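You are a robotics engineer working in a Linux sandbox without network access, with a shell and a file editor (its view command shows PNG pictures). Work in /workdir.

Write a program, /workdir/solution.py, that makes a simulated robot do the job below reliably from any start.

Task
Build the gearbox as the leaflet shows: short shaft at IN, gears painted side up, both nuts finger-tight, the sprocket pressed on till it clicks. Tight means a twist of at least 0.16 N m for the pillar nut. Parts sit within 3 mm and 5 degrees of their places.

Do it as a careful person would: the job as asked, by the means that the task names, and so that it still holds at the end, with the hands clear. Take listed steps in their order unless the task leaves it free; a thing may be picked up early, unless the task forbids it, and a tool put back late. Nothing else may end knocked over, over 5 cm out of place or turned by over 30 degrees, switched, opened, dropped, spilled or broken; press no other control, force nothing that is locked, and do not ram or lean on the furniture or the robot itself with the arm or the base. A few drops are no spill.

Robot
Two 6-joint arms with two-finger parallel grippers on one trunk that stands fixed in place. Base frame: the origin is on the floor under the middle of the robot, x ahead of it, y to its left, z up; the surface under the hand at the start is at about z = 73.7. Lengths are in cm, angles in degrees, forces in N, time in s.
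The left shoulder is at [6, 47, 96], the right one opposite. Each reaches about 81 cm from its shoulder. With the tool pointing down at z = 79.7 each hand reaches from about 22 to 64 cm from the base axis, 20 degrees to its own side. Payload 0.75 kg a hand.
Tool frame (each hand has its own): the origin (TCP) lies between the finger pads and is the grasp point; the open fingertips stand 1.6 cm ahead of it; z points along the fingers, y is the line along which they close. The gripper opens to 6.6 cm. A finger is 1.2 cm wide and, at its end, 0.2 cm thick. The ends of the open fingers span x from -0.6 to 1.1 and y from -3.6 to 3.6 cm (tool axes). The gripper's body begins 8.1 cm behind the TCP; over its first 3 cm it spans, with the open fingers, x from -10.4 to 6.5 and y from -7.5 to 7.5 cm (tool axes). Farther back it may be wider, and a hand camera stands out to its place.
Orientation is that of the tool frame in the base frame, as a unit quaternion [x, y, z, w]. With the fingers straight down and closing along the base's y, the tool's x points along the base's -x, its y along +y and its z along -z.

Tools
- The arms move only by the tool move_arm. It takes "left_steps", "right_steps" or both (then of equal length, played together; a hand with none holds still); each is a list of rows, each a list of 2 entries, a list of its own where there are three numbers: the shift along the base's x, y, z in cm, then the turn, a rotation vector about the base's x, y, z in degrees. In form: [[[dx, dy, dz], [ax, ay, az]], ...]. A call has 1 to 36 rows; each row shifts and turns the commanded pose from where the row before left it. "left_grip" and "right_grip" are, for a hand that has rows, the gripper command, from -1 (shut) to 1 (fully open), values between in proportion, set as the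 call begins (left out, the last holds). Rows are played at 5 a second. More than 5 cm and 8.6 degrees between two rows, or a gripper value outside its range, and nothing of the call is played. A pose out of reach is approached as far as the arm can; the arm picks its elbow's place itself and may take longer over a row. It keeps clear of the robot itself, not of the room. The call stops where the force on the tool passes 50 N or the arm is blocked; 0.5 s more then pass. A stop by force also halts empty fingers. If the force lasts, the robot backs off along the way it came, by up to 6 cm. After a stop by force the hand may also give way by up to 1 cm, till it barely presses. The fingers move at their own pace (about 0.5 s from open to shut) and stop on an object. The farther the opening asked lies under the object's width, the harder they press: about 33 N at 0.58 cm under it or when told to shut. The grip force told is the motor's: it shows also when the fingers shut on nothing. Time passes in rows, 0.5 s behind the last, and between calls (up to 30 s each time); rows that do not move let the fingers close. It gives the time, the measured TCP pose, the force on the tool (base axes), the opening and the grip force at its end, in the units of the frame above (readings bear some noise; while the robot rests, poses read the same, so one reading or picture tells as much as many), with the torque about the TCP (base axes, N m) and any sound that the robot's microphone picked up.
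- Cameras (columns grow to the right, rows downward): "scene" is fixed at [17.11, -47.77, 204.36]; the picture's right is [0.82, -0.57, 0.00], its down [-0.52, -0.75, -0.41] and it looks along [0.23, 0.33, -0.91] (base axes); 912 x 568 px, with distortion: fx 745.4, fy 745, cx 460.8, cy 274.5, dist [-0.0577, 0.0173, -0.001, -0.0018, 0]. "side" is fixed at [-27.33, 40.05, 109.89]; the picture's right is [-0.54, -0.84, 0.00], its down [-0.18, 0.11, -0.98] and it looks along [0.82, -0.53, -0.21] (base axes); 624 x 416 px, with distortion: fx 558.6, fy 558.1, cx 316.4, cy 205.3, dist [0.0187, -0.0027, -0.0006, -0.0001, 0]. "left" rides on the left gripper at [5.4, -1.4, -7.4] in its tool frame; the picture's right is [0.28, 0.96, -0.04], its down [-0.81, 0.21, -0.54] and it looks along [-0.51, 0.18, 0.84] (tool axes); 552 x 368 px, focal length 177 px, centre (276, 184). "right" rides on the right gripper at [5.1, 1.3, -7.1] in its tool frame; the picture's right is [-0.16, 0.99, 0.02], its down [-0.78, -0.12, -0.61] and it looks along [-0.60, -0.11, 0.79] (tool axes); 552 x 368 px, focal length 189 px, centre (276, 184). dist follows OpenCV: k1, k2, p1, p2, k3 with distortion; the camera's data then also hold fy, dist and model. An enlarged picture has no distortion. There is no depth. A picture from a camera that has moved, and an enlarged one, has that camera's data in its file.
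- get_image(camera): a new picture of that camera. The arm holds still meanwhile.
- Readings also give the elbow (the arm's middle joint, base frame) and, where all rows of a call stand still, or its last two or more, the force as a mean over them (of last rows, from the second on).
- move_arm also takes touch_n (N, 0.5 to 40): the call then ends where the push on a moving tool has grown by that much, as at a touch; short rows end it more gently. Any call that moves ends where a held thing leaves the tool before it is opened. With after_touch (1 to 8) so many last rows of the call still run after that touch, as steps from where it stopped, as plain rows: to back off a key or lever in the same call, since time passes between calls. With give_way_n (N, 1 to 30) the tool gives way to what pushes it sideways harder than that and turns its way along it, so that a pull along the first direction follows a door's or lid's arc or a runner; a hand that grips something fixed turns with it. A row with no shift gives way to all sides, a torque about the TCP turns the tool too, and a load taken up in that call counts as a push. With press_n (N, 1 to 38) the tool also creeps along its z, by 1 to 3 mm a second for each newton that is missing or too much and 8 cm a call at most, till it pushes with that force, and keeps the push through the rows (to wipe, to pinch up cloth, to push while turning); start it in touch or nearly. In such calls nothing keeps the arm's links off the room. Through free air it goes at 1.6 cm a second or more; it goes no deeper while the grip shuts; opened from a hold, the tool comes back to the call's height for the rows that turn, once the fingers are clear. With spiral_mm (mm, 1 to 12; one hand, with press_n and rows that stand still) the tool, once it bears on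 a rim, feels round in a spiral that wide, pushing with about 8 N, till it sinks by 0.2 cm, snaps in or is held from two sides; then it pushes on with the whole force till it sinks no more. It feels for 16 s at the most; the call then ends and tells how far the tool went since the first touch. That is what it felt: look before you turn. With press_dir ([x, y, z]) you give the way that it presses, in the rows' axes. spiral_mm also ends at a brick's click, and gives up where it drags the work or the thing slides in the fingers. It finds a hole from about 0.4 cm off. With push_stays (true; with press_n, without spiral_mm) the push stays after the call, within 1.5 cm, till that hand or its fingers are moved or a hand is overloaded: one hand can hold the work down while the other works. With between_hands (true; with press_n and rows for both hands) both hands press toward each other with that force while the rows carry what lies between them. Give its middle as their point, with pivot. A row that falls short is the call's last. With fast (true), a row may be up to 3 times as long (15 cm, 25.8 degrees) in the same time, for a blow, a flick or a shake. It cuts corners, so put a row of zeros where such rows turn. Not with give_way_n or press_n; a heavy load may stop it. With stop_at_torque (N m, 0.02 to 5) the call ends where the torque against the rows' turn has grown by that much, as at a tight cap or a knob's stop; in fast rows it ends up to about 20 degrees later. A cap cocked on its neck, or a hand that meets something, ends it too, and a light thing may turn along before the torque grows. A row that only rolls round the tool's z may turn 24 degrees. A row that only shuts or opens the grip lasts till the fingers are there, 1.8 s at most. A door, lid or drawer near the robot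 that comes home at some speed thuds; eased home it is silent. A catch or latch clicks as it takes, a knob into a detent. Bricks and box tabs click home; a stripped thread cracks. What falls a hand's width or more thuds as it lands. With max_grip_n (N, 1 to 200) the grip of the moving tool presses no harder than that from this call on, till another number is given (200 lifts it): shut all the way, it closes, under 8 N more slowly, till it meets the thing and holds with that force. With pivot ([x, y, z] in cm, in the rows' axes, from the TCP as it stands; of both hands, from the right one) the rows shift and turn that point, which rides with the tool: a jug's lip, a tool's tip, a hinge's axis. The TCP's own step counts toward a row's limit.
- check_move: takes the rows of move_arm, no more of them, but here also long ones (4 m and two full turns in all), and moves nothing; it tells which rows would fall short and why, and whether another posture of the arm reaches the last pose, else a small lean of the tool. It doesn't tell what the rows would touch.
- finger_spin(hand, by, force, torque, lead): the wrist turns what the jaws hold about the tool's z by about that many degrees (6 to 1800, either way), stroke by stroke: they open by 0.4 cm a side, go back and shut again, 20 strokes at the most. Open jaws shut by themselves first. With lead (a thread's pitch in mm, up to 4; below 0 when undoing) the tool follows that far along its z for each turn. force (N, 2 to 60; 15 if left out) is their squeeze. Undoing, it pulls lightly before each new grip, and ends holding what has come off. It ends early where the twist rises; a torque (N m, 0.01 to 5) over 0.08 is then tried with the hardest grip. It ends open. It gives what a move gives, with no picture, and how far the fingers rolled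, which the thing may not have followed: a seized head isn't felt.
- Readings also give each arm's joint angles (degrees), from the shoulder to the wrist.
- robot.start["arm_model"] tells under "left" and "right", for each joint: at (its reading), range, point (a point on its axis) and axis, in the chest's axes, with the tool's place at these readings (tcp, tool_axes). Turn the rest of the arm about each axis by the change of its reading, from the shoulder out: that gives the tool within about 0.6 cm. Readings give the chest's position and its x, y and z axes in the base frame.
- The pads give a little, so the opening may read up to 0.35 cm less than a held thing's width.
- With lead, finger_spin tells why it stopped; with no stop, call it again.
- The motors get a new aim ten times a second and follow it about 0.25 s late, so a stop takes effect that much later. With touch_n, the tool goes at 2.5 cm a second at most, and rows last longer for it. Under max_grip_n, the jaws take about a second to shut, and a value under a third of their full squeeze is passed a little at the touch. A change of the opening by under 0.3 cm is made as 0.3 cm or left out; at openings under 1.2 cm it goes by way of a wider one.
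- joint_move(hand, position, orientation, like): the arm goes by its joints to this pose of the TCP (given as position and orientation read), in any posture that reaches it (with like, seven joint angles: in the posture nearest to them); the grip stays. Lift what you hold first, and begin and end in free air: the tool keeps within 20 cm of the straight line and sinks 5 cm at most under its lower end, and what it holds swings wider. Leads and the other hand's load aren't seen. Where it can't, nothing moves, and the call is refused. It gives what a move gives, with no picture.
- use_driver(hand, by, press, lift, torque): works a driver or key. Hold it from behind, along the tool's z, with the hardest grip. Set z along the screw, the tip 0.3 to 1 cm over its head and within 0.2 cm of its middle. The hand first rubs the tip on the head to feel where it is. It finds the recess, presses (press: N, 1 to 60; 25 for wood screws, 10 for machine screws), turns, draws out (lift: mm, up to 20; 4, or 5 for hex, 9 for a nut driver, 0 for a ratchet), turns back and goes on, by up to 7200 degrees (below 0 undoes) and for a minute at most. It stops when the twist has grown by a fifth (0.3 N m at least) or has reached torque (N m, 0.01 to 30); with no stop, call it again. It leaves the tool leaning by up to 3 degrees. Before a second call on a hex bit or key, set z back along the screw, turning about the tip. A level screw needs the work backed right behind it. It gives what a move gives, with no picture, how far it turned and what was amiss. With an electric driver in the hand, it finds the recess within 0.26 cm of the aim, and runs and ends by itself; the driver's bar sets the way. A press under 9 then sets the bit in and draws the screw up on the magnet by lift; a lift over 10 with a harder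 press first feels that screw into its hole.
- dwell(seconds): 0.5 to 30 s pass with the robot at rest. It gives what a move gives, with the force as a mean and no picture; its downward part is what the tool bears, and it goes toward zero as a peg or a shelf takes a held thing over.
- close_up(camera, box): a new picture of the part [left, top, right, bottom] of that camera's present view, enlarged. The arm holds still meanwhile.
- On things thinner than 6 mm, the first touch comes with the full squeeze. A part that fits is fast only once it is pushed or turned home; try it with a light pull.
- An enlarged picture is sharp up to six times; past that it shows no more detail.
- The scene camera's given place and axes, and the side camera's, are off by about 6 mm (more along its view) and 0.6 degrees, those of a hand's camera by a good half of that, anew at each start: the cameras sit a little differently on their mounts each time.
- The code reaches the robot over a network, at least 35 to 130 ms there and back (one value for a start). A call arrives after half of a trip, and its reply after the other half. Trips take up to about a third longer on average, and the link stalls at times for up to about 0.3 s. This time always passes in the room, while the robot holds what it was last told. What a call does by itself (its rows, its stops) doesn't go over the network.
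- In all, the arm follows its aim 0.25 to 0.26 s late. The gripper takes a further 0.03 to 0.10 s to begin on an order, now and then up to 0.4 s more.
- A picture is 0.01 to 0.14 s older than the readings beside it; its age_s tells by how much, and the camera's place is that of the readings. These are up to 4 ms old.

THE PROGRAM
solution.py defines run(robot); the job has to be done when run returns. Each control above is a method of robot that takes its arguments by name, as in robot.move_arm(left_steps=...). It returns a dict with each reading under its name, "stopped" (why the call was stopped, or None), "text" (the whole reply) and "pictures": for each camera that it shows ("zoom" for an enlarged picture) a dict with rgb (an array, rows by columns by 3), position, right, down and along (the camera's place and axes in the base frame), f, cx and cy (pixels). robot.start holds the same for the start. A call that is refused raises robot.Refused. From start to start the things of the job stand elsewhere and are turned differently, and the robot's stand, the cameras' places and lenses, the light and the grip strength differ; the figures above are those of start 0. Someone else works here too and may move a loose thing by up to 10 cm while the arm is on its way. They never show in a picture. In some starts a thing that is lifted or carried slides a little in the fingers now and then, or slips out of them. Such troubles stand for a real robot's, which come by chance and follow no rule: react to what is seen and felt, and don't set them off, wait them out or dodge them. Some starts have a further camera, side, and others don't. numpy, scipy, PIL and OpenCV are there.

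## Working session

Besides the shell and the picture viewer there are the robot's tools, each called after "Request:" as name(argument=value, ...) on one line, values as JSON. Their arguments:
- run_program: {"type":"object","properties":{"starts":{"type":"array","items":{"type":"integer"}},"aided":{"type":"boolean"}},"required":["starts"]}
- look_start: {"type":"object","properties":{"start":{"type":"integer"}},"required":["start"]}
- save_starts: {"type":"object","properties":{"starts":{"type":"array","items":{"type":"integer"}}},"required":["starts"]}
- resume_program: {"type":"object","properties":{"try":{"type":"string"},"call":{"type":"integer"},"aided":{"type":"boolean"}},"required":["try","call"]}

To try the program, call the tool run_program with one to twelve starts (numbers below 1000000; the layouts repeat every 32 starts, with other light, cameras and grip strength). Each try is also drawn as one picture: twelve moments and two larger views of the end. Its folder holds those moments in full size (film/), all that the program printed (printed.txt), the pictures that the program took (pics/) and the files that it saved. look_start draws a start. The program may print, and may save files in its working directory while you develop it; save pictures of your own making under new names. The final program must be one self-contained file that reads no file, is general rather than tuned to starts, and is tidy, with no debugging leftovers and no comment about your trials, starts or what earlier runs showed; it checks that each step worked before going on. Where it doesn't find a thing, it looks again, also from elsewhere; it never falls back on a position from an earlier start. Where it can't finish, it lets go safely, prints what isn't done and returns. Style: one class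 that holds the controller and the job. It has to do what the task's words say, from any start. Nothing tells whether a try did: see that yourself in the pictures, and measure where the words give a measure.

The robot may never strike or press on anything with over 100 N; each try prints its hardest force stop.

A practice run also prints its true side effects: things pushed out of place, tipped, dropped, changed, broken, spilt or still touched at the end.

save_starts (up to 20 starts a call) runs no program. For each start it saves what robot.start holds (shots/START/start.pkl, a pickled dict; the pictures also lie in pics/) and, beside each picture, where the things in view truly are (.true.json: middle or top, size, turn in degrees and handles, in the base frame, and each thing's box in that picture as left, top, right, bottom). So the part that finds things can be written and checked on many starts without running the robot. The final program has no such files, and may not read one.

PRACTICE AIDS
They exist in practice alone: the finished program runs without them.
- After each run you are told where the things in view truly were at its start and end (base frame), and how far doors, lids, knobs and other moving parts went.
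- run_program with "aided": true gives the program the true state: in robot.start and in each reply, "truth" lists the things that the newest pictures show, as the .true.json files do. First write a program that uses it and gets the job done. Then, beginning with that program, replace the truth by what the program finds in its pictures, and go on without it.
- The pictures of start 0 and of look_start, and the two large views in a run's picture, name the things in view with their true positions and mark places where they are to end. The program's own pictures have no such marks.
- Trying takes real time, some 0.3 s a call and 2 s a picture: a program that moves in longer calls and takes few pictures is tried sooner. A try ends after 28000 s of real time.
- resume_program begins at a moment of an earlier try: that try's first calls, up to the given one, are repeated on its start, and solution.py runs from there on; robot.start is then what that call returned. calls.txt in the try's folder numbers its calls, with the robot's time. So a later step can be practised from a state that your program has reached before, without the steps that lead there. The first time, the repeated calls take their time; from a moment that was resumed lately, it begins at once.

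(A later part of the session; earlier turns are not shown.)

```bash
cd /workdir && cat src/10_head* src/20_math* src/25_edges* src/30_models*
```

```text
"""Builds the gearbox of the leaflet.  Lengths are in cm, angles in degrees.

The housing lies at the edge of the arms' reach, so parts are held with the tool leaning about its
closing line and the hand camera on top, from where it looks straight down on the fingertips.  The
arms' readings are only a first guess: every grasp and every fit is lined up by matching the edges
of the parts and of the housing in the hand camera's pictures.
"""
import re
from types import SimpleNamespace as Record

import cv2
import numpy as np
from scipy import ndimage
from scipy.spatial.transform import Rotation

SIDE = {"left": 1, "right": -1}
UP = np.array([0.0, 0.0, 1.0])


def turn(vector):
    return cv2.Rodrigues(np.radians(np.asarray(vector, float)))[0]


def turn_of(matrix):
    return Rotation.from_matrix(matrix[:3, :3]).as_rotvec(degrees=True)


def pose(place=(0, 0, 0), axes=np.eye(3)):
    frame = np.eye(4)
    frame[:3, :3], frame[:3, 3] = axes, place
    return frame


def about_y(angle):
    return pose(axes=turn([0, angle, 0]))


def about_z(angle):
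    return pose(axes=turn([0, 0, angle]))


def inverse(frame):
    return pose(-frame[:3, :3].T @ frame[:3, 3], frame[:3, :3].T)


def carry(frame, points):
    return np.asarray(points, float) @ frame[:3, :3].T + frame[:3, 3]


def raised(frame, height):
    return pose(UP * height) @ frame


def heading(vector):
    return np.degrees(np.arctan2(vector[1], vector[0]))


def wrap(angle, period=360):
    return (angle + period / 2) % period - period / 2


def length(vectors):
    return np.linalg.norm(vectors, axis=-1)


def between(first, second, share):
    """The pose that lies a share of the way from the first pose to the second."""
    swing = turn_of(second @ inverse(first))
    place = first[:3, 3] + share * (second[:3, 3] - first[:3, 3])
    return pose(place, turn(share * swing) @ first[:3, :3])


# An edge model has a row for each sample: its point, its tangent (the inside lies to the left, seen
# from above) and the colour mix in which the inside is the brighter side.
ANY, LIGHT, DARK = (0, 0, 0), (0.33, 0.34, 0.33), (-0.33, -0.34, -0.33)
RED, YELLOW, BLUE = (0.7, -0.4, -0.3), (0.45, 0.25, -0.7), (-0.45, -0.25, 0.7)


def edge_rows(points, tangents, tone):
    return np.hstack([points, np.broadcast_to(tangents, points.shape), np.broadcast_to(tone, points.shape)])


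def moved(rows, frame):
    return np.hstack([carry(frame, rows[:, :3]), rows[:, 3:6] @ frame[:3, :3].T, rows[:, 6:]])


def circle(radius, z, tone=ANY, centre=(0, 0), count=36):
    angle = np.arange(count) * 2 * np.pi / count
    out = np.stack([np.cos(angle), np.sin(angle), 0 * angle], 1)
    return edge_rows(radius * out + [*centre, z], np.cross(UP, out), tone)


def line(start, end, tone=ANY, count=10):
    start, end = np.array(start, float), np.array(end, float)
    shares = (np.arange(count)[:, None] + 0.5) / count
    return edge_rows(start + shares * (end - start), (end - start) / length(end - start), tone)


def oblong(half_x, half_y, z, tone=ANY, centre=(0, 0), trim=0.0, counts=(10, 20)):
    rows = []
    for sign in (1, -1):
        for ends, count in zip(([[half_x - trim, half_y], [trim - half_x, half_y]],
                                [[half_x, trim - half_y], [half_x, half_y - trim]]), counts):
            rows.append(line(*[(*(sign * np.array(end) + centre), z) for end in ends], tone, count))
    return np.vstack(rows)


def flanks(radius, low, high, eye, tone=ANY, centre=(0, 0), count=8):
    """The two outlines of an upright cylinder."""
    toward = eye[:2] - centre
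    spread = np.degrees(np.arccos(min(1.0, radius / max(length(toward), 1e-6))))
    rows = []
    for sign, ends in ((1, (low, high)), (-1, (high, low))):
        foot = turn([0, 0, heading(toward) + sign * spread])[:2, 0] * radius + centre
        rows.append(line((*foot, ends[0]), (*foot, ends[1]), tone, count if spread > 25 else 0))
    return np.vstack(rows)


def solid(x, y, radius, low, high, half=(0, 0), yaw=0):
    """An upright prism: a rectangle of the given half sides, grown all round by the radius."""
    return np.array([x, y, radius, low, high, *half, yaw], float)


def set_up(solids, frame, scale):
    """The solids of a thing, scaled and moved to its pose."""
    placed = np.array(solids) * ([scale] * 7 + [1])
    placed[:, :2] = carry(frame, placed[:, :3] * [1, 1, 0])[:, :2]
    return placed + [0, 0, 0, frame[2, 3], frame[2, 3], 0, 0, heading(frame[:3, 0])]


def outside(solids, points):
    """How far the points lie beside and above each solid, with the solids along the last axis."""
    x, y, radius, _, high, half_x, half_y, yaw = np.transpose(solids)
    dx, dy = points[..., 0] - x, points[..., 1] - y
    cos, sin = np.cos(np.radians(yaw)), np.sin(np.radians(yaw))
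    u, v = np.abs(cos * dx + sin * dy) - half_x, np.abs(cos * dy - sin * dx) - half_y
    beside = np.hypot(np.maximum(u, 0), np.maximum(v, 0)) + np.minimum(np.maximum(u, v), 0) - radius
    return beside, points[..., 2] - high


def distance_to(solids, points):
    """Each point's distance to the nearest solid; below zero inside one."""
    beside, above = outside(solids, points[:, None])
    gaps = np.hypot(np.maximum(beside, 0), np.maximum(above, 0)) + np.minimum(np.maximum(beside, above), 0)
    return gaps.min(1, initial=9)


def in_sight(rows, eye, solids):
    """The rows of an edge model that no solid hides."""
    if not len(solids):
        return rows
    solids = np.array(solids)
    start, ray = rows[:, None, :3], (eye - rows[:, :3])[:, None]
    low, high = (np.clip((solids[:, k] - start[..., 2]) / ray[..., 2], 0, 1) for k in (3, 4))
    shares = low + np.linspace(0, 1, 9)[:, None, None] * (high - low)
    beside = outside(solids, start + shares[..., None] * ray)[0]
    return rows[~((beside < -0.02) & (high - low > 0.004)).any((0, 2))]


def view_of(picture):
    axes = np.stack([picture["right"], picture["down"], picture["along"]], 1)
    focal = np.array([picture["f"], picture.get("fy", picture["f"])])
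    centre = np.array([picture["cx"], picture["cy"]]) - 0.5
    image = cv2.GaussianBlur(picture["rgb"].astype(np.float32), (0, 0), 0.8)
    if "dist" in picture:
        lens = np.array([[focal[0], 0, centre[0]], [0, focal[1], centre[1]], [0, 0, 1]])
        image = cv2.undistort(image, lens, np.array(picture["dist"], float))
    return Record(image=image, frame=pose(picture["position"], Rotation.from_matrix(axes).as_matrix()),
                  focal=focal, centre=centre, masked=np.full(image.shape[:2], np.inf))


def project(view, points):
    """Pixels of points that are given in the camera's frame."""
    return points[..., :2] / np.maximum(points[..., 2:], 0.3) * view.focal + view.centre


def sample(image, pixels):
    flat = pixels.reshape(-1, pixels.shape[-2], 2).astype(np.float32)
    values = cv2.remap(image, flat, None, cv2.INTER_LINEAR, borderMode=cv2.BORDER_REPLICATE)
    return values.reshape(pixels.shape[:-1] + image.shape[2:])


def masking(view, points, distance=0.0):
    """The view without what lies in the points' outline and beyond a distance."""
    outline = cv2.convexHull(np.round(project(view, np.reshape(points, (-1, 3)))).astype(np.int32))
    cover = cv2.fillConvexPoly(np.zeros(view.masked.shape, np.uint8), outline, 1)
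    cover = cv2.polylines(cover, [outline], True, 1, 7)
    return Record(**{**vars(view), "masked": np.where(cover, np.minimum(view.masked, distance), view.masked)})


def visible(view, points):
    pixels, last = project(view, points), np.array(view.masked.shape[::-1]) - 1
    index = np.clip(np.round(pixels), 0, last).astype(int)
    inside = ((pixels > 3) & (pixels < last - 3)).all(-1) & (points[..., 2] > 1)
    return inside & (length(points) < view.masked[index[..., 1], index[..., 0]])


def draw_model(view, rows, frame):
    """Pixels, outward normals and rows of the model's samples that lie in the usable picture."""
    points = carry(frame, rows[:, :3])
    pixels = project(view, points)
    along = project(view, points + 0.01 * rows[:, 3:6] @ frame[:3, :3].T) - pixels
    along /= length(along)[:, None] + 1e-9
    keep = visible(view, points)
    return pixels[keep], along[keep, ::-1] * [-1, 1], rows[keep]


def contrast(change, tones):
    """Strength of colour changes in the wanted mix; any change counts where no mix is given."""
    return np.where(tones.any(-1), (change * tones).sum(-1), 0.58 * length(change))


def find_edges(view, pixels, normals, tones, reach):
    """Offset along each normal to the likeliest edge, and its strength."""
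    steps = np.arange(-int(reach) - 2, int(reach) + 3)
    across = np.array([-2.0, 0.0, 2.0])[:, None, None, None] * (normals[:, ::-1] * [1, -1])[:, None]
    colours = sample(view.image, pixels[:, None] + steps[:, None] * normals[:, None] + across).mean(0)
    response = contrast(colours[:, :-2] - colours[:, 2:], tones[:, None])
    left, middle, right = response[:, :-2], response[:, 1:-1], response[:, 2:]
    peaks = np.where((middle >= left) & (middle > right), np.maximum(middle, 0), 0)
    best = np.argmax(np.sqrt(peaks) * np.exp(-(steps[2:-2] / reach) ** 2), 1)
    left, middle, right, peak = (a[np.arange(len(best)), best] for a in (left, middle, right, peaks))
    return steps[2:-2][best] + np.clip(0.5 * (right - left) / (2 * middle - left - right + 1e-6), -0.5, 0.5), peak


def fit_edges(views, model, frame, freedom, reaches=(8, 5, 3, 2), prior=None):
    """Refines a thing's pose in the camera's frame.  `model` gives its edges as seen from a point, and
    `freedom` says how far it may shift and turn from the prior, along and about its own axes."""
    prior = frame if prior is None else prior
    pull = np.diag(1 / np.square(freedom))
    support, normal_matrix = 0.0, pull
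    for reach in reaches:
        rows = model(inverse(frame)[:3, 3])
        slopes, offsets, strengths = [np.zeros((0, 6))], [[]], [[]]
        for view in views:
            pixels, normals, seen = draw_model(view, rows, frame)
            if not len(seen):
                continue
            offset, strength = find_edges(view, pixels, normals, seen[:, 6:9], reach)
            points = carry(frame, seen[:, :3])
            side = normals * view.focal / points[:, 2:]
            way = np.column_stack([side, -(side * points[:, :2]).sum(1) / points[:, 2]]) @ frame[:3, :3]
            slopes.append(np.hstack([way, np.radians(np.cross(seen[:, :3], way))]))
            offsets.append(offset)
            strengths.append(strength)
        slopes, offsets, strengths = np.vstack(slopes), np.hstack(offsets), np.hstack(strengths)
        if len(offsets) < 12:
            return Record(frame=frame, support=0.0, count=0, spread=np.diag(np.square(freedom)))
        drift = inverse(prior) @ frame
        drift = np.r_[drift[:3, 3], turn_of(drift)]
        step = np.zeros(6)
        for width in (reach, 0.6 * reach, 0.4 * reach, 0.3 * reach):
            weights = 0.5 * strengths ** 2 / (strengths ** 2 + 60) / (1 + ((offsets - slopes @ step) / width) ** 2) ** 2
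            normal_matrix = slopes.T * weights @ slopes + pull
            step = np.linalg.solve(normal_matrix, slopes.T @ (weights * offsets) - pull @ drift)
        frame = frame @ pose(step[:3], turn(step[3:]))
        support = np.mean((np.abs(offsets - slopes @ step) < 1.0) & (strengths > 4))
    return Record(frame=frame, support=support, count=len(offsets), spread=np.linalg.inv(normal_matrix))


def plan_of(views, frame, half, step):
    """The pictures laid onto the xy plane of a frame, as far as `half` from its origin; later ones lie on top."""
    counts = np.round(np.broadcast_to(half, 2) / step).astype(int)
    grid = np.mgrid[-counts[0]:counts[0] + 1, -counts[1]:counts[1] + 1, :1][..., 0].transpose(1, 2, 0) * step
    image, seen = np.zeros(grid.shape, np.float32), np.zeros(grid.shape[:2], bool)
    points = carry(frame, grid)
    for view in views:
        if visible(view, points[::6, ::6]).any():
            inside = visible(view, points)
            blur = 0.4 * step * view.focal[0] / np.median(points[inside, 2])
            colours = sample(cv2.GaussianBlur(view.image, (0, 0), blur), project(view, points))
            exposure = (image[inside & seen].sum(0) + 1e4) / (colours[inside & seen].sum(0) + 1e4)
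            image[inside] = colours[inside] * exposure
            seen |= inside
    seen = ndimage.binary_erosion(seen)
    return Record(image=image, slopes=np.array(np.gradient(image, axis=(0, 1))) * seen[..., None], seen=seen,
                  frame=frame, grid=grid, step=step, eye=inverse(frame)[:3, 3], layers={})


def match_edges(plan, rows):
    """For each place of a plan, the share of the model's edges that show if the model is shifted there."""
    flat = [plan.eye[:2] + (points[:, :2] - plan.eye[:2]) * plan.eye[2] / (plan.eye[2] - points[:, 2:])
            for points in (rows[:, :3], rows[:, :3] + 0.01 * rows[:, 3:6])]
    sectors = np.round((heading((flat[1] - flat[0]).T) + 90) / 15).astype(int) % 24
    total, count = np.zeros((2, *plan.seen.shape), np.float32)
    for shift, sector, tone in zip(np.round(flat[0] / plan.step).astype(int), sectors, rows[:, 6:9]):
        key = (sector, *tone)
        if key not in plan.layers:
            slopes = (plan.slopes @ tone.astype(np.float32))[..., None] if tone.any() else 0.58 * plan.slopes
            inward = np.tensordot(turn([0, 0, 15 * sector])[:2, 0].astype(np.float32), slopes, 1)
            agreement = (inward * (np.abs(inward) if tone.any() else inward)).sum(-1) / ((slopes ** 2).sum((0, 3)) + 6)
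            plan.layers[key] = np.maximum(agreement, 0) ** 2
        source, target = (tuple(slice(max(k, 0), max(size + min(k, 0), 0)) for k, size in zip(way, total.shape))
                          for way in (shift, -shift))
        total[target] += plan.layers[key][source]
        count[target] += plan.seen[source]
    return total / np.maximum(count, 0.6 * len(rows) + 1)



def matches(plan, model, level, reach, yaws):
    """The best poses, in the camera's frame, of a thing whose foot is `level` under a plan; the best first."""
    stances = [pose(-UP * level) @ about_z(yaw) for yaw in yaws]
    scores = np.array([match_edges(plan, moved(model(carry(inverse(stance), plan.eye)), stance)) for stance in stances])
    best = scores.max(0) * (np.abs(plan.grid) <= reach).all(-1)
    peaks = np.argwhere((best == ndimage.maximum_filter(best, int(1.6 / plan.step))) & (best > 0))
    return [Record(score=best[i, j], frame=plan.frame @ pose(plan.grid[i, j]) @ stances[scores[:, i, j].argmax()])
            for i, j in sorted([*peaks, (0, 0)], key=lambda peak: -best[tuple(peak)])[:4]]


def paint_of(colour):
    hue, saturation, _ = cv2.cvtColor(np.float32([[colour]]), cv2.COLOR_RGB2HSV)[0, 0]
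    for paint, middle, spread, least in ((RED, -5, 28, 0.3), (YELLOW, 50, 27, 0.22), (BLUE, 220, 35, 0.36)):
        if abs(wrap(hue - middle)) < spread and saturation > least:
            return paint
    return ANY


# The kit's measures hold at its largest size; the scale of the kit at hand is measured.  The housing's
# frame lies on the table under its middle, with y pointing to IN.
IN, OUT, STUD = 2.1, -2.1, 7.4
DECK, PILLAR_TOP, STUD_TOP = 3.2, 8.3, 10.7
HOUSING_SOLIDS = [solid(0, 0, 0, 0, 0.5, (5.7, 11.2)), solid(0, 0, 0.5, 0, 2.7, (3.67, 8.29)),
                  solid(0, 0, 0, 0, DECK, (3.7, 8.3))]
HOUSING_SOLIDS += [solid(0, y, 1.09, DECK, PILLAR_TOP - 0.03) for y in (STUD, -STUD)]
HOUSING_SOLIDS += [solid(0, y, 0.38, PILLAR_TOP, STUD_TOP - 0.1) for y in (STUD, -STUD)]
HOUSING_SOLIDS += [solid(x, y, 0.5, 0, 0.95) for x in (4.755, -4.755) for y in (10.255, -10.255)]
RIB_SOLID = solid(0, 0, 0, 0, 2.75, (4.7, 7.7))
HOLDER_SOLIDS = [solid(0, 0, 0, 0, 2.55, (1.8, 5.0)), solid(0, 0, 0, 0, 0.55, (3.7, 1.15))]
SOCKETS = [(0, 2.8, 0.42), (0, -2.8, 0.42)]
LEAFLET_SOLIDS = [solid(9.5 + step, 0, 0, 0, 3 * step + 2.5, (9.5 - step, 23)) for step in range(9)]


def housing_edges(eye):
    rows = [oblong(5.7, 11.2, 0.5, ANY, trim=0.3), oblong(4.17, 8.79, 2.74, LIGHT, trim=0.8)]
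    for sign in (1, -1):
        seat, pillar = (0, sign * IN), (0, sign * STUD)
        rows += [circle(0.51, 0.95, LIGHT, (sign * 4.755, y), 12) for y in (10.255, -10.255)]
        rows += [circle(1.485, DECK, YELLOW, seat), circle(0.72, DECK, BLUE, seat, 16),
                 circle(1.092, 8.28, ANY, pillar, 24), flanks(1.092, DECK, 8.28, eye, ANY, pillar),
                 circle(0.4, 10.6, ANY, pillar, 12), flanks(0.38, 8.3, 10.1, eye, DARK, pillar)]
        for y in np.arange(-3, 4) * 2.5:
            for ends in ([[4.68, -0.1], [4.68, 0.1]], [[4.3, -0.18], [4.55, -0.18]], [[4.55, 0.18], [4.3, 0.18]]):
                rows.append(line(*[(sign * dx, y + sign * dy, 2.75) for dx, dy in ends], LIGHT, 1))
    return np.vstack(rows)


def holder_edges(_):
    rows = [oblong(1.81, 5.02, 2.55, YELLOW, trim=0.2)]
    for sign in (1, -1):
        rows += [circle(0.95, 2.88, BLUE, (0, sign * 2.8), 16), circle(0.46, 0.57, LIGHT, (sign * 3.0, 0), 12)]
    return np.vstack(rows)


def variant(kind, **changes):
    return Record(**{**vars(kind), **changes})


def assume(part, guise, frame):
    vars(part).update(vars(guise), frame=frame)


def upright(part):
    return variant(part, **vars(part.guises[0]))


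# A kind of part is gripped across its `width` at the point `nip`, with one of its `leans` (the best first).  It looks
# the same every `period` degrees (0: all round), and shows its `paint` on the ring `face` (radius, height).  If it has
# fallen over, it is righted by a `roll` about the closing line and let go at the height `drop`.  It counts as seen
# once the share `proof` of its edges is found.
STANDING = Record(paint=ANY, period=0, proof=0.4, leans=(30, 24, 35, 17, 40, 10, 46, 53, 60), roll=0, drop=0)


def teeth(count, z, root, waist, tip, samples):
    """A ring of teeth, given by the radius and half width of a tooth at three places."""
    corners = [(radius, sign * half, z) for sign in (-1, 1) for radius, half in (root, waist, tip)[::-sign]]
    tooth = np.vstack([line(*corners[k:k + 2], ANY, 1 if k == 2 else samples) for k in (0, 2, 4)])
    return np.vstack([moved(tooth, about_z(360 * k / count)) for k in range(count)])


def silhouette(cylinders, eye, tone):
    rows = []
    for radius, low, high in cylinders:
        rows.append(flanks(radius, low, high, eye, tone, count=int(np.clip(7 * (high - low), 2, 22))))
        for z, sign in ((low, -1), (high, 1)):
            rim = circle(radius, z, np.multiply(tone, np.sign(eye[2] - z)), count=24)
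            facing = np.cos(np.radians(heading(rim[:, :2].T) - heading(eye)))
            rows.append(rim[facing * sign * np.sign(eye[2] - z) < -0.3])
    return np.vstack(rows)


def lying(kind, cylinders, axis, tilt=0):
    """A round part on its side, with its top toward y and its axis at a height."""
    rest = pose((0, kind.nip[2] - kind.height / 2, axis), turn([-90 - tilt, 0, 0])) @ pose(-kind.nip)
    paint = kind.paint if kind.shape == "nut" else ANY
    inside = [solid(0, 0, radius - 0.01, low + 0.01, high - 0.01) for radius, low, high in cylinders]

    def edges(eye):
        eye = carry(inverse(rest), eye)
        rows = silhouette(cylinders, eye, paint)
        way = eye - rows[:, :3]
        beyond = rows[:, None, :3] + np.linspace(-2, 2, 41)[:, None] * (way / length(way)[:, None])[:, None]
        beside, above = outside(inside, beyond[..., None, :])
        return moved(rows[~((beside < 0) & (above < 0) & (beyond[..., 2:] > np.array(inside)[:, 3])).any((1, 2))], rest)

    body = solid(0, 0, 0, 0, 0.9 * axis, (0.4 * kind.width, kind.height / 2 - 0.15))
    return variant(kind, edges=edges, height=axis, nip=carry(rest, kind.nip) - UP * 0.25, face=(0.4, 1.5 * axis),
                   paint=paint, solids=[body], period=360, leans=(-46, -50, -40, -33), roll=90 + tilt, proof=0.3)


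def upside_down(kind, rows, **changes):
    solids = [solid(0, 0, radius, kind.height - high, kind.height - low - 0.05)
              for _, _, radius, low, high, *_ in kind.solids]
    kind = variant(kind, edges=lambda eye: rows, solids=solids, leans=(44, 38, 30), roll=-118, drop=3.8)
    return variant(kind, **changes)


def shaft_guises(name, height):
    def edges(eye):
        return np.vstack([circle(0.95, 2.47), circle(0.45, height, LIGHT, count=24), circle(0.6, height - 0.15),
                          flanks(0.6, 2.5, height - 0.2, eye, count=14), flanks(0.6, 0.2, 2.2, eye, count=4)])
    kind = variant(STANDING, name=name, shape="shaft", edges=edges, height=height, width=1.2, nip=UP * (height - 1.7),
                   face=(0.3, height), solids=[solid(0, 0, 0.59, 0, height - 0.15), solid(0, 0, 0.95, 2.2, 2.47)])
    return [kind, lying(kind, [(0.6, 0.03, height - 0.03), (0.95, 2.2, 2.47)], 0.69, 3)]


def gear_guises(name, count, tone):
    pitch = 0.07 * count
    rows = np.vstack([circle(pitch - 0.214, 1.11, tone, count=48), circle(0.96, 1.25, np.negative(tone)),
                      circle(0.722, 1.4, DARK, count=24)])
    kind = variant(STANDING, name=name, shape="gear", edges=lambda eye: rows, height=1.4, width=2 * pitch,
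                   nip=UP * 0.55, face=(pitch / 2 + 0.39, 1.11), paint=tone, proof=0.7,
                   solids=[solid(0, 0, pitch + 0.12, 0.3, 1.1), solid(0, 0, 0.95, 0, 1.25)])
    tooth = (pitch - 0.12, 0.15), (pitch + 0.1, 0.06), (pitch + 0.13, 0.04)
    back = np.vstack([circle(0.722, 1.4, DARK), teeth(count, 1.4, *tooth, 1)])
    return [kind, upside_down(kind, back, period=360 / count, paint=ANY),
            lying(kind, [(pitch + 0.05, 0, 1.1), (0.92, 1.1, 1.4)], pitch)]


def bearing_guises():
    rows = np.vstack([circle(1.4, 1.16), circle(1.166, 1.3, DARK), circle(0.904, 1.3, LIGHT),
                      circle(0.62, 1.2, DARK, count=24)])
    kind = variant(STANDING, name="bearing", shape="bearing", edges=lambda eye: rows, height=1.3, width=2.8,
                   nip=UP * 0.5, face=(1.28, 1.3), proof=0.5, solids=[solid(0, 0, 1.4, 0, 1.16)])
    return [kind, lying(kind, [(1.39, 0.06, 1.24)], 1.4)]


def plate_guises():
    rows = np.vstack([oblong(2.08, 8.56, 1.2, LIGHT, trim=0.2, counts=(8, 30))]
                     + [circle(1.505, 1.2, DARK, (0, y), 30) for y in (IN, OUT)]
                     + [circle(0.585, 1.2, DARK, (0, y), 20) for y in (STUD, -STUD)])
    return [variant(STANDING, name="plate", shape="plate", edges=lambda eye: rows, height=1.2, width=4.2, nip=UP * 0.5,
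                    period=180, face=(0.3, 1.2), solids=[solid(0, 0, 0, 0, 1.2, (2.1, 8.6))])]


def nut_guises():
    rows = np.vstack([circle(0.622, 1.4, LIGHT), circle(0.397, 1.4, DARK), circle(0.845, 0.1, YELLOW)])
    kind = variant(STANDING, name="nut", shape="nut", edges=lambda eye: rows, height=1.4, width=1.5, nip=UP * 0.7,
                   face=(0.51, 1.4), paint=YELLOW, proof=0.45,
                   solids=[solid(0, 0, 0.72, 0.3, 1.35), solid(0, 0, 0.84, 0, 0.1)])
    back = np.vstack([circle(0.845, 1.4, YELLOW), circle(0.38, 1.4, DARK)])
    return [kind, upside_down(kind, back, width=1.6, nip=UP * 0.8, roll=-90, drop=0.5),
            lying(kind, [(0.68, 0.22, 1.36), (0.845, 0, 0.2)], 0.78, 3)]


def sprocket_guises():
    tooth = (1.75, 0.32), (2.05, 0.22), (2.32, 0.1)
    rows = np.vstack([circle(0.72, 1.5, DARK, count=20), circle(1.171, 1.5, LIGHT, count=28),
                      teeth(14, 0.48, *tooth, 2)])
    kind = variant(STANDING, name="sprocket", shape="sprocket", edges=lambda eye: rows, height=1.5, width=2.5,
                   nip=UP * 0.85, period=360 / 14, face=(1.45, 0.5),
                   solids=[solid(0, 0, 2.3, 0, 0.4), solid(0, 0, 1.25, 0, 1.4)])
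    back = np.vstack([circle(0.72, 1.5, DARK, count=20), teeth(14, 1.5, *tooth, 2)])
    return [kind, upside_down(kind, back, width=4.5, nip=UP * 0.9)]


def finger_corners(opening, sign, back):
    """A finger's cross-section at some distance from its tip: near outer, near inner, far inner, far outer."""
    near, far = 0.809 + 0.196 * back, -0.186 - 0.353 * back
    inner, outer = sign * (opening / 2 + np.array([-0.011 + 0.098 * back, 0.16 + 0.448 * back]))
    return np.array([[x, y, 1.634 - back] for x, y in ((near, outer), (near, inner), (far, inner), (far, outer))])


def finger_root(opening, sign):
    profile = ((1.7, -3.2), (2.15, -3.6), (2.35, -4.4), (2.0, -7.0), (-2.5, -7.0), (-2.3, -3.2))
    return np.array([[x, sign * (opening / 2 + y), z] for x, z in profile for y in (0.65, 2.7)])


def finger_edges(opening):
    rows = []
    for sign in (1, -1):
        tip, root = finger_corners(opening, sign, 0), finger_corners(opening, sign, 2.5)
        for ends, count in (((root[0], tip[0]), 16), ((tip[1], tip[2]), 6), ((tip[2], root[2]), 16)):
            rows.append(line(*ends[::sign], DARK, count))
    return np.vstack(rows)


def gripper_balls(opening, camera):
    """Balls (x, y, z, radius) in the tool's frame that cover the gripper, with a margin away from the tips."""
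    balls = [(*camera, 1.9)]
    for sign in (1, -1):
        for back in (0, 0.5, 1, 1.6, 2.3, 3, 3.8, 4.6, 5.4):
            corners = finger_corners(opening, sign, back)
            balls += [(*point, 0.05 * back) for point in np.vstack([corners, (corners + np.roll(corners, 1, 0)) / 2])]
        balls += [(x, sign * (opening / 2 + 2), z, 1.6) for x in (-1.6, 0, 1.6) for z in (-4.8, -6.8)]
        balls += [(x * (1.9 - 0.1 * y), sign * y, -9.2, 1.7) for x in (-1, 0, 1) for y in (0.9, 2.7, 4.6, 6.5)]
        balls += [(x, sign * 1.2, z, 1.7) for x, z in ((-3.5, -11.5), (-6, -12.8), (-8, -12), (-10.1, -10.9),
                                                       (-10.8, -12.3), (-8.5, -14))]
    balls += [(0, 0, z, 4) for z in (-13, -16.5, -20)]
    return np.array(balls)
```

```bash
cd /workdir && cat src/40_motion* src/45_sight*
```

```text
BENCH = pose((48, -2, 74))
NIP = np.array([0.25, 0, 1.634])
HEEL = np.array([-0.186, 0, 1.634])
STIFFNESS = np.array([1.7, 2.5, 4.0, 0.45, 0.7, 0.36])
PARKED = np.array([88, -25, 115, 0, 90, 60.0])
WAITING = np.array([-8, -25, 112, 15, 70, 100.0])
PLATFORM = solid(-3, 0, 0.5, 0, 83.4, (20, 60))
LOOKOUTS = [(4, 18, 0), (-12, 18, 0), (-14, 0, 0), (-12, -22, 0), (4, -22, 0), (7, -2, 0)]
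BACK_LEANS = (-25, -32, -40)
PUSH_FITS = ("bearing", "nut", "sprocket")
AWKWARD, HOPELESS = 5.0, 11.0
LIFT = 3 * UP
RUN_UP = 0.9
LEAD = 0.125 / 360
TIGHT = 0.16
# How far off the housing's place and turn, the kit's scale, and each arm's joint zeros and flex may be at first.
FIRST_DOUBT = np.diag(np.square([1, 1, 1, 1.5, 0.02] + 2 * [0.8, 0.8, 0.8, 2.2, 2.2, 2.2, 0, 0.3, 0.3, 0.3, 0.2, 0]))
Setback = RuntimeError


def leaning(place, toward, lean):
    """The tool's pose with its fingertips at a place, pointing down and leaning toward a heading."""
    return pose(place) @ about_z(toward) @ about_y(-lean) @ np.diag([1.0, -1, -1, 1]) @ pose(-NIP)


class GearboxBuilder:
    def __init__(self, robot):
        self.robot = robot
        self.state = robot.start
        self.arms = [self.describe_arm(hand) for hand in SIDE]
        self.mishaps = (Setback, robot.Refused, ValueError)
        self.housing, self.scale, self.doubt = BENCH, 0.965, FIRST_DOUBT
        self.scene, self.fixtures, self.clutter, self.misleading = None, [], np.zeros((0, 8)), []
        self.before = self.latest = None
        self.able, self.busy, self.clicked, self.upset = [], None, False, set()
        kinds = [(shaft_guises("short shaft", 8.45), IN, 1.0), (shaft_guises("long shaft", 10.05), OUT, 1.0),
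                 (gear_guises("small red gear", 22, RED), IN, 3.5),
                 (gear_guises("large red gear", 38, RED), OUT, 3.5),
                 (gear_guises("large yellow gear", 36, YELLOW), IN, 4.9),
                 (gear_guises("small yellow gear", 24, YELLOW), OUT, 4.9),
                 (gear_guises("small blue gear", 25, BLUE), IN, 6.3),
                 (gear_guises("large blue gear", 35, BLUE), OUT, 6.3),
                 (bearing_guises(), IN, 7.7), (bearing_guises(), OUT, 7.7), (plate_guises(), 0, PILLAR_TOP),
                 (nut_guises(), STUD, 9.5), (nut_guises(), -STUD, 9.5), (sprocket_guises(), OUT, 9.85)]
        self.parts = [variant(guises[0], guises=guises, seat=np.array([0, y, z]), frame=None, socket=None,
                              stage="loose", misses=[]) for guises, y, z in kinds]

    # ------------------------------------------------------------------ arms

    def call(self, name, **arguments):
        reply = getattr(self.robot, name)(**arguments)
        if "left_position" in reply:
            self.state = reply
        self.clicked |= bool(re.search(r"heard:.*(snap|click)", reply["text"]))
        return reply

    def describe_arm(self, hand):
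        model = self.robot.start["arm_model"][hand]
        points = np.array(model["point"])
        arm = Record(
            hand=hand, side=SIDE[hand], shoulder=points[1] + self.state["chest position"],
            limits=np.delete(model["range"], 2, 0), upper=length(points[3] - points[1]),
            fore=length(points[5] - points[3]), wrist=length(model["tcp"] - points[5]), crank=11.23,
            errors=np.r_[np.zeros(7), 0.2, np.zeros(4)], bias=np.zeros(6), slack=np.zeros(6), push=0.0,
            held=None, hold=None, lens=None, adrift=True)
        arm.mount = inverse(self.reading(arm)) @ view_of(self.robot.start["pictures"][hand]).frame
        arm.command = self.reading(arm)
        return arm

    def anchor(self, arm):
        """Sets the arm's commanded pose anew, which is not known at the start or after a stop."""
        aim = raised(self.reading(arm), 1.0)
        try:
            reply = self.call("joint_move", hand=arm.hand, position=aim[:3, 3].tolist(),
                              orientation=Rotation.from_matrix(aim[:3, :3]).as_quat().tolist(),
                              like=list(self.state[arm.hand + "_joint angles"]))
        except self.robot.Refused:
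            self.note("anchor refused")
            return
        if not reply["stopped"]:
            arm.command, arm.bias, arm.adrift = aim, np.zeros(6), False

    def reading(self, arm):
        axes = Rotation.from_quat(self.state[arm.hand + "_orientation"]).as_matrix()
        return pose(self.state[arm.hand + "_position"], axes)

    def opening(self, arm):
        return self.state[arm.hand + "_opening"]

    def motors(self, arm):
        solved = self.solve(arm, self.reading(arm))
        return np.delete(self.state[arm.hand + "_joint angles"], 2) if solved is None else solved

    def angles(self, arm):
        """The true joint angles: those of the motors, with the measured errors added."""
        motors = self.motors(arm)
        return motors + arm.errors[:6] + arm.errors[6:] * self.loads(arm, motors)

    def tool(self, arm):
        return self.forward(arm, self.angles(arm))

    @staticmethod
    def links(arm, angles):
        """Frames of the shoulder, elbow, wrist and tool."""
        shoulder = pose(arm.shoulder) @ about_z(-arm.side * angles[0])
        elbow = shoulder @ about_y(angles[1] + arm.crank) @ pose(UP * arm.upper)
        wrist = elbow @ about_y(angles[2] - arm.crank) @ pose(UP * arm.fore) @ about_z(-arm.side * angles[3])
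        tool = wrist @ about_y(angles[4]) @ pose(UP * arm.wrist) @ about_z(-arm.side * angles[5])
        return shoulder, elbow, wrist, tool

    def forward(self, arm, angles):
        return self.links(arm, angles)[3]

    @staticmethod
    def solve(arm, tool):
        """Joint angles that put the tool at a pose, or None beyond reach."""
        wrist = tool[:3, 3] - arm.wrist * tool[:3, 2] - arm.shoulder
        span = length(wrist)
        if not 8 < span < arm.upper + arm.fore:
            return None
        bend = np.arccos((span ** 2 - arm.upper ** 2 - arm.fore ** 2) / (2 * arm.upper * arm.fore))
        rise = np.arccos((span ** 2 + arm.upper ** 2 - arm.fore ** 2) / (2 * arm.upper * span))
        upper, bend = np.degrees([np.arccos(wrist[2] / span) - rise, bend])
        rest = (about_z(heading(wrist)) @ about_y(upper + bend)).T @ tool
        return np.array([-arm.side * heading(wrist), upper - arm.crank, bend + arm.crank,
                         -arm.side * heading(rest[:2, 2]), np.degrees(np.arccos(np.clip(rest[2, 2], -1, 1))),
                         -arm.side * heading([-rest[2, 0], rest[2, 1]])])

    def loads(self, arm, angles):
        """The share of its greatest load that the arm's weight puts on each joint."""
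        shoulder, elbow, wrist, tool = self.links(arm, angles)
        upper, fore, hand = (np.cross(UP, b[:3, 3] - a[:3, 3])
                             for a, b in ((shoulder, elbow), (elbow, wrist), (wrist, tool)))
        return np.array([0, (upper + 0.7 * fore + 0.22 * hand) @ shoulder[:3, 1] / 50,
                         (fore + 0.32 * hand) @ shoulder[:3, 1] / 32,
                         -arm.side * hand @ wrist[:3, 2] / 20, hand @ wrist[:3, 1] / 20, 0])

    def give(self, arm, angles):
        """How far each joint sags under the arm's weight, and the half width of its friction band."""
        loads = self.loads(arm, angles)
        band = np.array([0.27, 0.2 + 0.67 * abs(loads[1]), 0.35, 0.17, 0.12, 0.25])
        return loads * [0, 1.43, 0.7, 0.4, 0.24, 0], band

    def strain(self, arm, angles, push):
        """How far the joints must be aimed past their places to push down with so many newtons."""
        shoulder, elbow, wrist, tool = self.links(arm, angles)
        axes = np.array([-arm.side * UP, shoulder[:3, 1], elbow[:3, 1],
                         -arm.side * wrist[:3, 2], wrist[:3, 1], -arm.side * tool[:3, 2]])
        levers = carry(tool, NIP) - [frame[:3, 3] for frame in (shoulder, shoulder, elbow, wrist, wrist, tool)]
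        return -push * np.cross(axes, levers)[:, 2] / 100 / STIFFNESS

    def aim_for(self, arm, angles):
        """The pose to command for some joint angles: past them by as much as sag, friction and effort hold back."""
        sag, band = self.give(arm, angles)
        motors = angles - arm.errors[:6] - arm.errors[6:] * self.loads(arm, angles)
        return self.forward(arm, motors - sag - arm.bias + band * arm.slack + self.strain(arm, angles, arm.push))

    def play(self, arm, path, grip=None, free=True, push=0.0, **options):
        """Moves the joints along a path while the downward push grows or fades; tells whether the twist stopped it."""
        previous, rows = self.angles(arm), []
        for angles, arm.push in zip(path, np.linspace(arm.push, push, len(path) + 1)[1:]):
            arm.slack = np.clip(0.5 * arm.slack + (angles - previous) / 0.08, -1, 1)
            aim = self.aim_for(arm, angles)
            shift, swing = aim[:3, 3] - arm.command[:3, 3], turn_of(aim @ inverse(arm.command))
            pieces = int(max(length(shift) / 4.8, length(swing) / 8.4)) + 1
            rows += [[(shift / pieces).tolist(), (swing / pieces).tolist()]] * pieces
            previous, arm.command = angles, aim
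        for first in range(0, len(rows), 36):
            if self.send(arm, rows[first:first + 36], grip, **options):
                return True
        if length(turn_of(self.tool(arm) @ inverse(self.forward(arm, previous)))) > 15:
            self.lose_track()
            raise Setback("the arm doesn't follow")
        if free and not push and not arm.adrift:
            miss, band = self.angles(arm) - previous, self.give(arm, previous)[1]
            beyond = miss - band * arm.slack - np.clip(miss - band * arm.slack, -band, band)
            arm.bias = np.clip(arm.bias + 0.5 * np.where(np.abs(arm.slack) > 0.9, miss, beyond), -1.6, 1.6)
        return False

    def send(self, arm, rows, grip, **options):
        if grip is not None:
            options[arm.hand + "_grip"] = float(np.clip(grip / 3.3 - 1, -1, 1))
        stop = self.call("move_arm", **{arm.hand + "_steps": rows}, **options)["stopped"]
        if stop:
            self.lose_track()
            if "torque grew" not in stop:
                raise Setback(stop)
        return bool(stop)

    def lose_track(self):
        for arm in self.arms:
            arm.slack, arm.push, arm.adrift = np.zeros(6), 0.0, True
            arm.command = self.aim_for(arm, self.angles(arm))

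    @staticmethod
    def sweep(start, end):
        count = int(np.abs(end - start) @ [1.6, 1.4, 1.0, 0.7, 0.7, 0.7] / 7) + 2
        return [start + share * (end - start) for share in np.linspace(0, 1, count + 1)[1:]]

    def joints_for(self, arm, tool):
        """Joint angles for a pose, which is leaned about the fingertips if it lies just beyond reach."""
        wrist = tool[:3, 3] - arm.wrist * tool[:3, 2] - arm.shoulder
        axis = np.cross(tool[:3, 2], wrist / length(wrist))
        lean = np.degrees(axis * max(length(wrist) + 0.3 - arm.upper - arm.fore, 0) / (arm.wrist * axis @ axis))
        angles = self.solve(arm, tool @ pose(NIP, turn(lean @ tool[:3, :3])) @ pose(-NIP))
        if angles is None or length(lean) > 5:
            raise Setback("a move is out of reach")
        return angles

    def straight(self, arm, start, end, step=1.0):
        count = int(max(length(end[:3, 3] - start[:3, 3]) / step, length(turn_of(end @ inverse(start))) / 5)) + 1
        return [self.joints_for(arm, between(start, end, share)) for share in np.linspace(0, 1, count + 1)[1:]]

    def slide_to(self, arm, target, step=1.0, **options):
        """Moves the tool along a straight line."""
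        return self.play(arm, self.straight(arm, self.tool(arm), target, step), **options)

    def miss(self, arm, target, point=NIP):
        return carry(self.tool(arm), point) - carry(target, point)

    def settle_at(self, arm, target, beside=0.1, above=0.1, point=NIP, tries=5):
        """Corrects the tool's pose in free air until a point that rides with it is where it should be."""
        for _ in range(tries):
            miss = self.miss(arm, target, point)
            if length(miss[:2]) < beside and abs(miss[2]) < above:
                return
            self.slide_to(arm, target)

    def set_grip(self, arm, width):
        self.send(arm, [[[0, 0, 0], [0, 0, 0]]] * 2, width)

    # ------------------------------------------------------------------ hand cameras

    def solids(self, skip=None, stages=("loose", "fitted")):
        """The housing and the parts at rest, in the base frame."""
        groups = [set_up(HOUSING_SOLIDS, self.housing, self.scale)]
        groups += [set_up(part.solids, part.frame, self.scale) for part in self.parts
                   if part.stage in stages and part.frame is not None
                   and (skip is None or part.guises is not skip.guises)]
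        return np.vstack(groups)

    def model_of(self, edges, own=(), frame=None, others=()):
        """The edge model of a thing at true size, less what it or the other solids hide."""
        def model(eye):
            rows = in_sight(edges(eye / self.scale), eye / self.scale, own) * ([self.scale] * 3 + [1] * 6)
            return in_sight(rows, eye, set_up(others, inverse(frame), 1)) if len(others) else rows
        return model

    def camera(self, arm):
        return self.tool(arm) @ arm.mount

    def snap(self, arm, place=None, radius=3.0):
        """A picture of the hand camera, enlarged around a place if one is given."""
        if place is None:
            arm.lens = view_of(self.call("get_image", camera=arm.hand)["pictures"][arm.hand])
            return arm.lens
        point = carry(inverse(self.camera(arm)), place)
        size = np.array(arm.lens.masked.shape[::-1])
        half = size * np.clip(arm.lens.focal[1] * radius * length(point) / point[2] ** 2 / size[1], 1 / 12, 1 / 2)
        middle = np.clip(project(arm.lens, point), half, size - half)
        box = [int(edge) for edge in np.r_[middle - half, middle + half]]
        return view_of(self.call("close_up", camera=arm.hand, box=box)["pictures"]["zoom"])

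    def views_of(self, arm, place, radius):
        """A wide and an enlarged picture, without what the fingers hide."""
        views = [self.snap(arm), self.snap(arm, place, radius)]
        frame, opening = inverse(arm.mount), self.opening(arm)
        for sign in (1, -1):
            for points in ([finger_corners(opening, sign, back) for back in (0, 6)], finger_root(opening, sign)):
                views = [masking(view, carry(frame, points), length(carry(frame, NIP)) - 1.1) for view in views]
        return views

    def measure_mount(self, arm):
        """Finds where the camera truly sits on the hand, from the outline of the open fingers."""
        self.snap(arm)
        view = self.snap(arm, carry(self.tool(arm), UP), 3.6)
        rows, prior = finger_edges(self.opening(arm)), inverse(arm.mount)
        shifts = [np.zeros(3), *(0.4 * np.eye(3)), *(-0.4 * np.eye(3))]
        fit = max((fit_edges([view], lambda eye: rows, pose(shift) @ prior, [0.3] * 6, (30, 20, 12, 8, 5, 3, 2), prior)
                   for shift in shifts), key=lambda fit: fit.support)
        self.note("mount", arm.hand, fit.support, (fit.frame @ arm.mount)[:3, 3])
        if fit.support > 0.75:
            arm.mount = inverse(fit.frame)
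        return fit.support > 0.75

    def sight_housing(self, arm, views, rough=False):
        """Matches the housing in the pictures and refines the housing's pose, its scale and the arm's errors."""
        model = self.model_of(housing_edges, (), self.housing, self.solids(stages=("fitted",)))
        guess = inverse(self.camera(arm)) @ self.housing
        if rough:
            guess = self.search(views[:1], model, guess, 2.7, 3.5, 12.5, 0.2, np.arange(-9, 10, 1.5))[0].frame
        fit = fit_edges(views[:1], model, guess, [1, 1, 1, 4, 4, 4], (8, 6, 4, 3) if rough else (5, 4, 3))
        fit = fit_edges(views, model, fit.frame, [1, 1, 1, 4, 4, 4], (3, 2))
        self.note("housing", arm.hand, "%.2f" % fit.support, fit.count, (inverse(guess) @ fit.frame)[:3, 3], turn_of(inverse(guess) @ fit.frame))
        if fit.count > 200 and fit.support <= 0.6 and not rough:
            return self.sight_housing(arm, views, rough=True)
        return fit.count > 70 and fit.support > 0.6 and self.learn(arm, fit)

    def learn(self, arm, fit):
        """One step of a Kalman filter over the housing's pose, the kit's scale and the joints' errors."""
        motors = self.motors(arm)
        loads = self.loads(arm, motors)
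        own = slice(5, 17) if arm.side > 0 else slice(17, 29)

        def mismatch(change, wobble=np.zeros(6)):
            errors = arm.errors + change[own]
            tool = self.forward(arm, motors + errors[:6] + errors[6:] * loads) @ pose(wobble[:3], turn(wobble[3:]))
            expected = inverse(tool @ arm.mount) @ pose(change[:3]) @ self.housing @ about_z(change[3])
            expected[:3, 3] /= 1 + change[4] / self.scale
            gap = inverse(fit.frame) @ expected
            return np.r_[gap[:3, 3], turn_of(gap)]

        change = np.zeros(len(self.doubt))
        for _ in range(2):
            gap = mismatch(change)
            slopes = np.array([mismatch(change + nudge) - gap for nudge in 1e-4 * np.eye(len(change))]).T / 1e-4
            shake = np.array([mismatch(change, wobble) - gap for wobble in np.diag([0.025] * 3 + [0.1] * 3)]).T
            expected = slopes @ self.doubt @ slopes.T + shake @ shake.T + 4 * fit.spread
            gain = self.doubt @ slopes.T @ np.linalg.inv(expected)
            gap -= slopes @ change
            change = -gain @ gap
        self.note("learn", "%.1f" % (gap @ np.linalg.solve(expected, gap)), self.housing[:3, 3], "%.4f" % self.scale)
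        if gap @ np.linalg.solve(expected, gap) > 150:
            return False
        self.doubt = self.doubt - gain @ expected @ gain.T
        self.doubt[own, own] += np.diag([0.0001] * 3 + [0.0004] * 3 + [0] * 6)
        self.housing = pose(change[:3]) @ self.housing @ about_z(change[3])
        self.scale += change[4]
        for each, errors in zip(self.arms, change[5:].reshape(2, -1)):
            each.errors = each.errors + errors
        return True

    @staticmethod
    def search(views, model, frame, level, reach, size, step, yaws=(0,)):
        """Slides a model over the plane that it stands on."""
        return matches(plan_of(views, frame @ pose(UP * level), reach + size, step), model, level, reach, yaws)

    def colour_of(self, views, part, frame):
        """The colour of a part's upper face, if it stands at a pose in the camera's frame."""
        points = carry(frame, circle(*part.face)[:, :3] * self.scale)
        colours = np.vstack([sample(view.image, project(view, points))[visible(view, points)] for view in views])
        return np.median(colours, 0) if len(colours) else np.zeros(3)

    def judge(self, views, part, found):
        """Marks down the matches of a part that have another colour."""
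        for match in found:
            match.score *= 1 if paint_of(self.colour_of(views, part, match.frame)) == part.paint else 0.45
        return sorted(found, key=lambda match: -match.score)

    def calibrate(self, arm):
        """Looks at the housing from several postures to learn the arm's errors."""
        outward = heading(self.housing[:3, 3] - arm.shoulder)
        mounted, sightings = False, 0
        for toward, lean, x, y, z in ((-35, 30, -6, 6, 16), (-75, 35, -9, 3, 20), (-25, 25, 2, 8, 15),
                                      (-30, 40, -5, -6, 15), (30, 30, -2, 0, 15), (70, 35, -8, 8, 18),
                                      (-50, 30, -4, 10, 17), (-20, 35, -8, 0, 17), (-60, 25, 0, 4, 16)):
            place = carry(self.housing, [x, arm.side * y, 0])
            tool = self.hover(arm, leaning(place, outward + arm.side * toward, lean), z)
            if sightings >= 6 or self.awkwardness(arm, tool) == np.inf:
                continue
            self.reach_for(arm, tool, grip=6.6)
            mounted = mounted or self.measure_mount(arm)
            if mounted:
                sightings += self.sight_housing(arm, self.views_of(arm, carry(self.housing, UP * 3), 10), rough=True)
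        return sightings >= 3

    def look(self, arm, place, radius):
        """Takes pictures of a place, and refreshes the held part's pose and the calibration with them."""
        views = free = self.views_of(arm, place, radius)
        if arm.held:
            self.check_hold(arm, views)
            free = [masking(view, carry(inverse(arm.mount) @ arm.hold, self.outline(arm.held))) for view in views]
        self.sight_housing(arm, free)
        return views

    def spot(self, arm, part, reach, guises=()):
        """Finds a part within some reach of where it is thought to be; given its guises, also how it rests."""
        views = self.look(arm, carry(part.frame, UP * part.height * self.scale), self.size_of(part) + reach + 0.3)
        others, sightings = np.vstack([self.solids(part), *self.fixtures]), []
        for guise in guises or [part]:
            model = self.model_of(guise.edges, guise.solids, part.frame, others)
            yaws = np.arange(-6, 7, 2) if guise.period >= 180 and not guises else self.yaws_of(guise)
            found = self.search(views, model, inverse(self.camera(arm)) @ part.frame, guise.height * self.scale,
                                reach, self.size_of(guise) + 1, 0.05, yaws)
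            best = self.judge(views, guise, found)[0]
            fit = fit_edges(views[1:], model, best.frame, [1, 1, 0.3, 0.001, 0.001, 5], (5, 4, 3, 2))
            self.note("spot", part.name, guise.roll, "%.2f %.2f" % (best.score, fit.support), fit.count, (self.camera(arm) @ fit.frame)[:3, 3], (self.camera(arm) @ fit.frame - part.frame)[:3, 3])
            if best.score > 0.4 and fit.support > guise.proof:
                sightings.append((best.score + fit.support, guise, self.camera(arm) @ fit.frame))
        if not sightings:
            self.misleading.append(part.frame)
            raise Setback(f"the {part.name} is not where it was")
        assume(part, *max(sightings, key=lambda sighting: sighting[0])[1:])

    def spot_in_socket(self, arm, shaft):
        """Finds how a shaft that has slipped stands in its socket, in whose mouth it may have jammed at a slant."""
        views = self.look(arm, carry(shaft.socket, UP * 7), 6.5)
        socket, model = inverse(self.camera(arm)) @ shaft.socket, self.model_of(shaft.edges, shaft.solids)
        guesses = [socket] + [socket @ pose(UP * 2.1, turn(slant)) @ pose(-UP * 0.65)
                              for slant in np.mgrid[-40:41:5, -40:41:5, :1].reshape(3, -1).T if length(slant) < 42]
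        fit = max((fit_edges(views[1:], model, guess, [0.15, 0.15, 0.4, 3, 3, 0.001], (12, 8, 5, 3, 2))
                   for guess in guesses), key=lambda fit: fit.support * fit.count)
        self.note("in socket", fit.support, fit.count, turn_of(inverse(socket) @ fit.frame), (inverse(socket) @ fit.frame)[:3, 3])
        if fit.support < shaft.proof + 0.1:
            self.misleading.append(shaft.socket)
            raise Setback(f"the {shaft.name} is not in its socket")
        if length(turn_of(inverse(socket) @ fit.frame)) > 4:
            shaft.frame = self.camera(arm) @ fit.frame

    def check_hold(self, arm, views):
        """Measures how the held part sits; it counts as tilted in the fingers only where that fits clearly better."""
        part, local = arm.held, pose(-NIP) @ arm.hold
        edges = self.model_of(part.edges, part.solids)
        prior = inverse(arm.mount) @ pose(NIP)

        def refit(freedom, start=np.eye(4)):
            return fit_edges(views, lambda eye: moved(edges(carry(inverse(local), eye)), local), prior @ start, freedom,
                             (14, 10, 7, 4, 3, 2), prior)

        fit = firm = refit([0.2, 0.1, 0.2, 0.3, 0.3, 1.5] if part.shape != "plate" else [0.3, 0.1, 0.3, 0.25, 2, 0.25])
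        starts = [np.eye(4)]
        if firm.support < 0.7:
            starts += [pose(shift) for shift in np.array([[1, 0, 0], [-1, 0, 0], [0, 0, 1], [0, 0, -1]]) * 0.5]
            starts += [about_y(angle) for angle in (-20, -8, 8, 20)]
        loose = max((refit([0.6, 0.15, 0.6, 3, 12, 4], start) for start in starts), key=lambda fit: fit.support)
        if loose.support > firm.support + 0.08:
            fit = loose
        arm.hold = arm.mount @ fit.frame @ local
        self.note("hold", "%.2f %.2f" % (firm.support, loose.support), fit.count, (inverse(prior) @ fit.frame)[:3, 3], turn_of(inverse(prior) @ fit.frame), turn_of(inverse(prior) @ loose.frame), self.truly(part, self.tool(arm) @ arm.hold))
        if fit.support < 0.8 * part.proof or self.opening(arm) < part.width * self.scale - 0.55:
            raise Setback(f"the {part.name} has slipped")

    def height_over_seat(self, arm, part):
        """How far over its seat a part stands, as the hand camera sees it; None if it isn't there."""
        seat, entry = self.seat_of(part), self.entry_height(part)
        views = self.look(arm, carry(seat, UP * part.height * self.scale), self.size_of(part) + 1.2)
        fits = []
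        for height in np.arange(0, entry + 0.3, 0.5):
            model = self.model_of(part.edges, part.solids, raised(seat, height), self.solids(part))
            frame = inverse(self.camera(arm)) @ raised(seat, height)
            yaws = np.arange(0, part.period if part.shape == "sprocket" else 1, 4)
            level, size = part.height * self.scale, self.size_of(part)
            guess = self.search(views, model, frame, level, 0.3, size + 1, 0.05, yaws)[0].frame
            fits.append(fit_edges(views[1:], model, guess, [0.1, 0.1, 0.4, 0.3, 0.3, 2], (6, 4, 3, 2)))
            if fits[-1].support > 0.85:
                break
        fit = max(fits, key=lambda fit: fit.support)
        offset = (inverse(seat) @ self.camera(arm) @ fit.frame)[:3, 3]
        self.note("seen", part.name, "%.2f" % fit.support, fit.count, offset, self.truly(part, self.camera(arm) @ fit.frame))
        return offset[2] if fit.support > part.proof and length(offset[:2]) < 0.35 else None

    def note(self, *things):
        pass

    def truly(self, *things):
        pass
```

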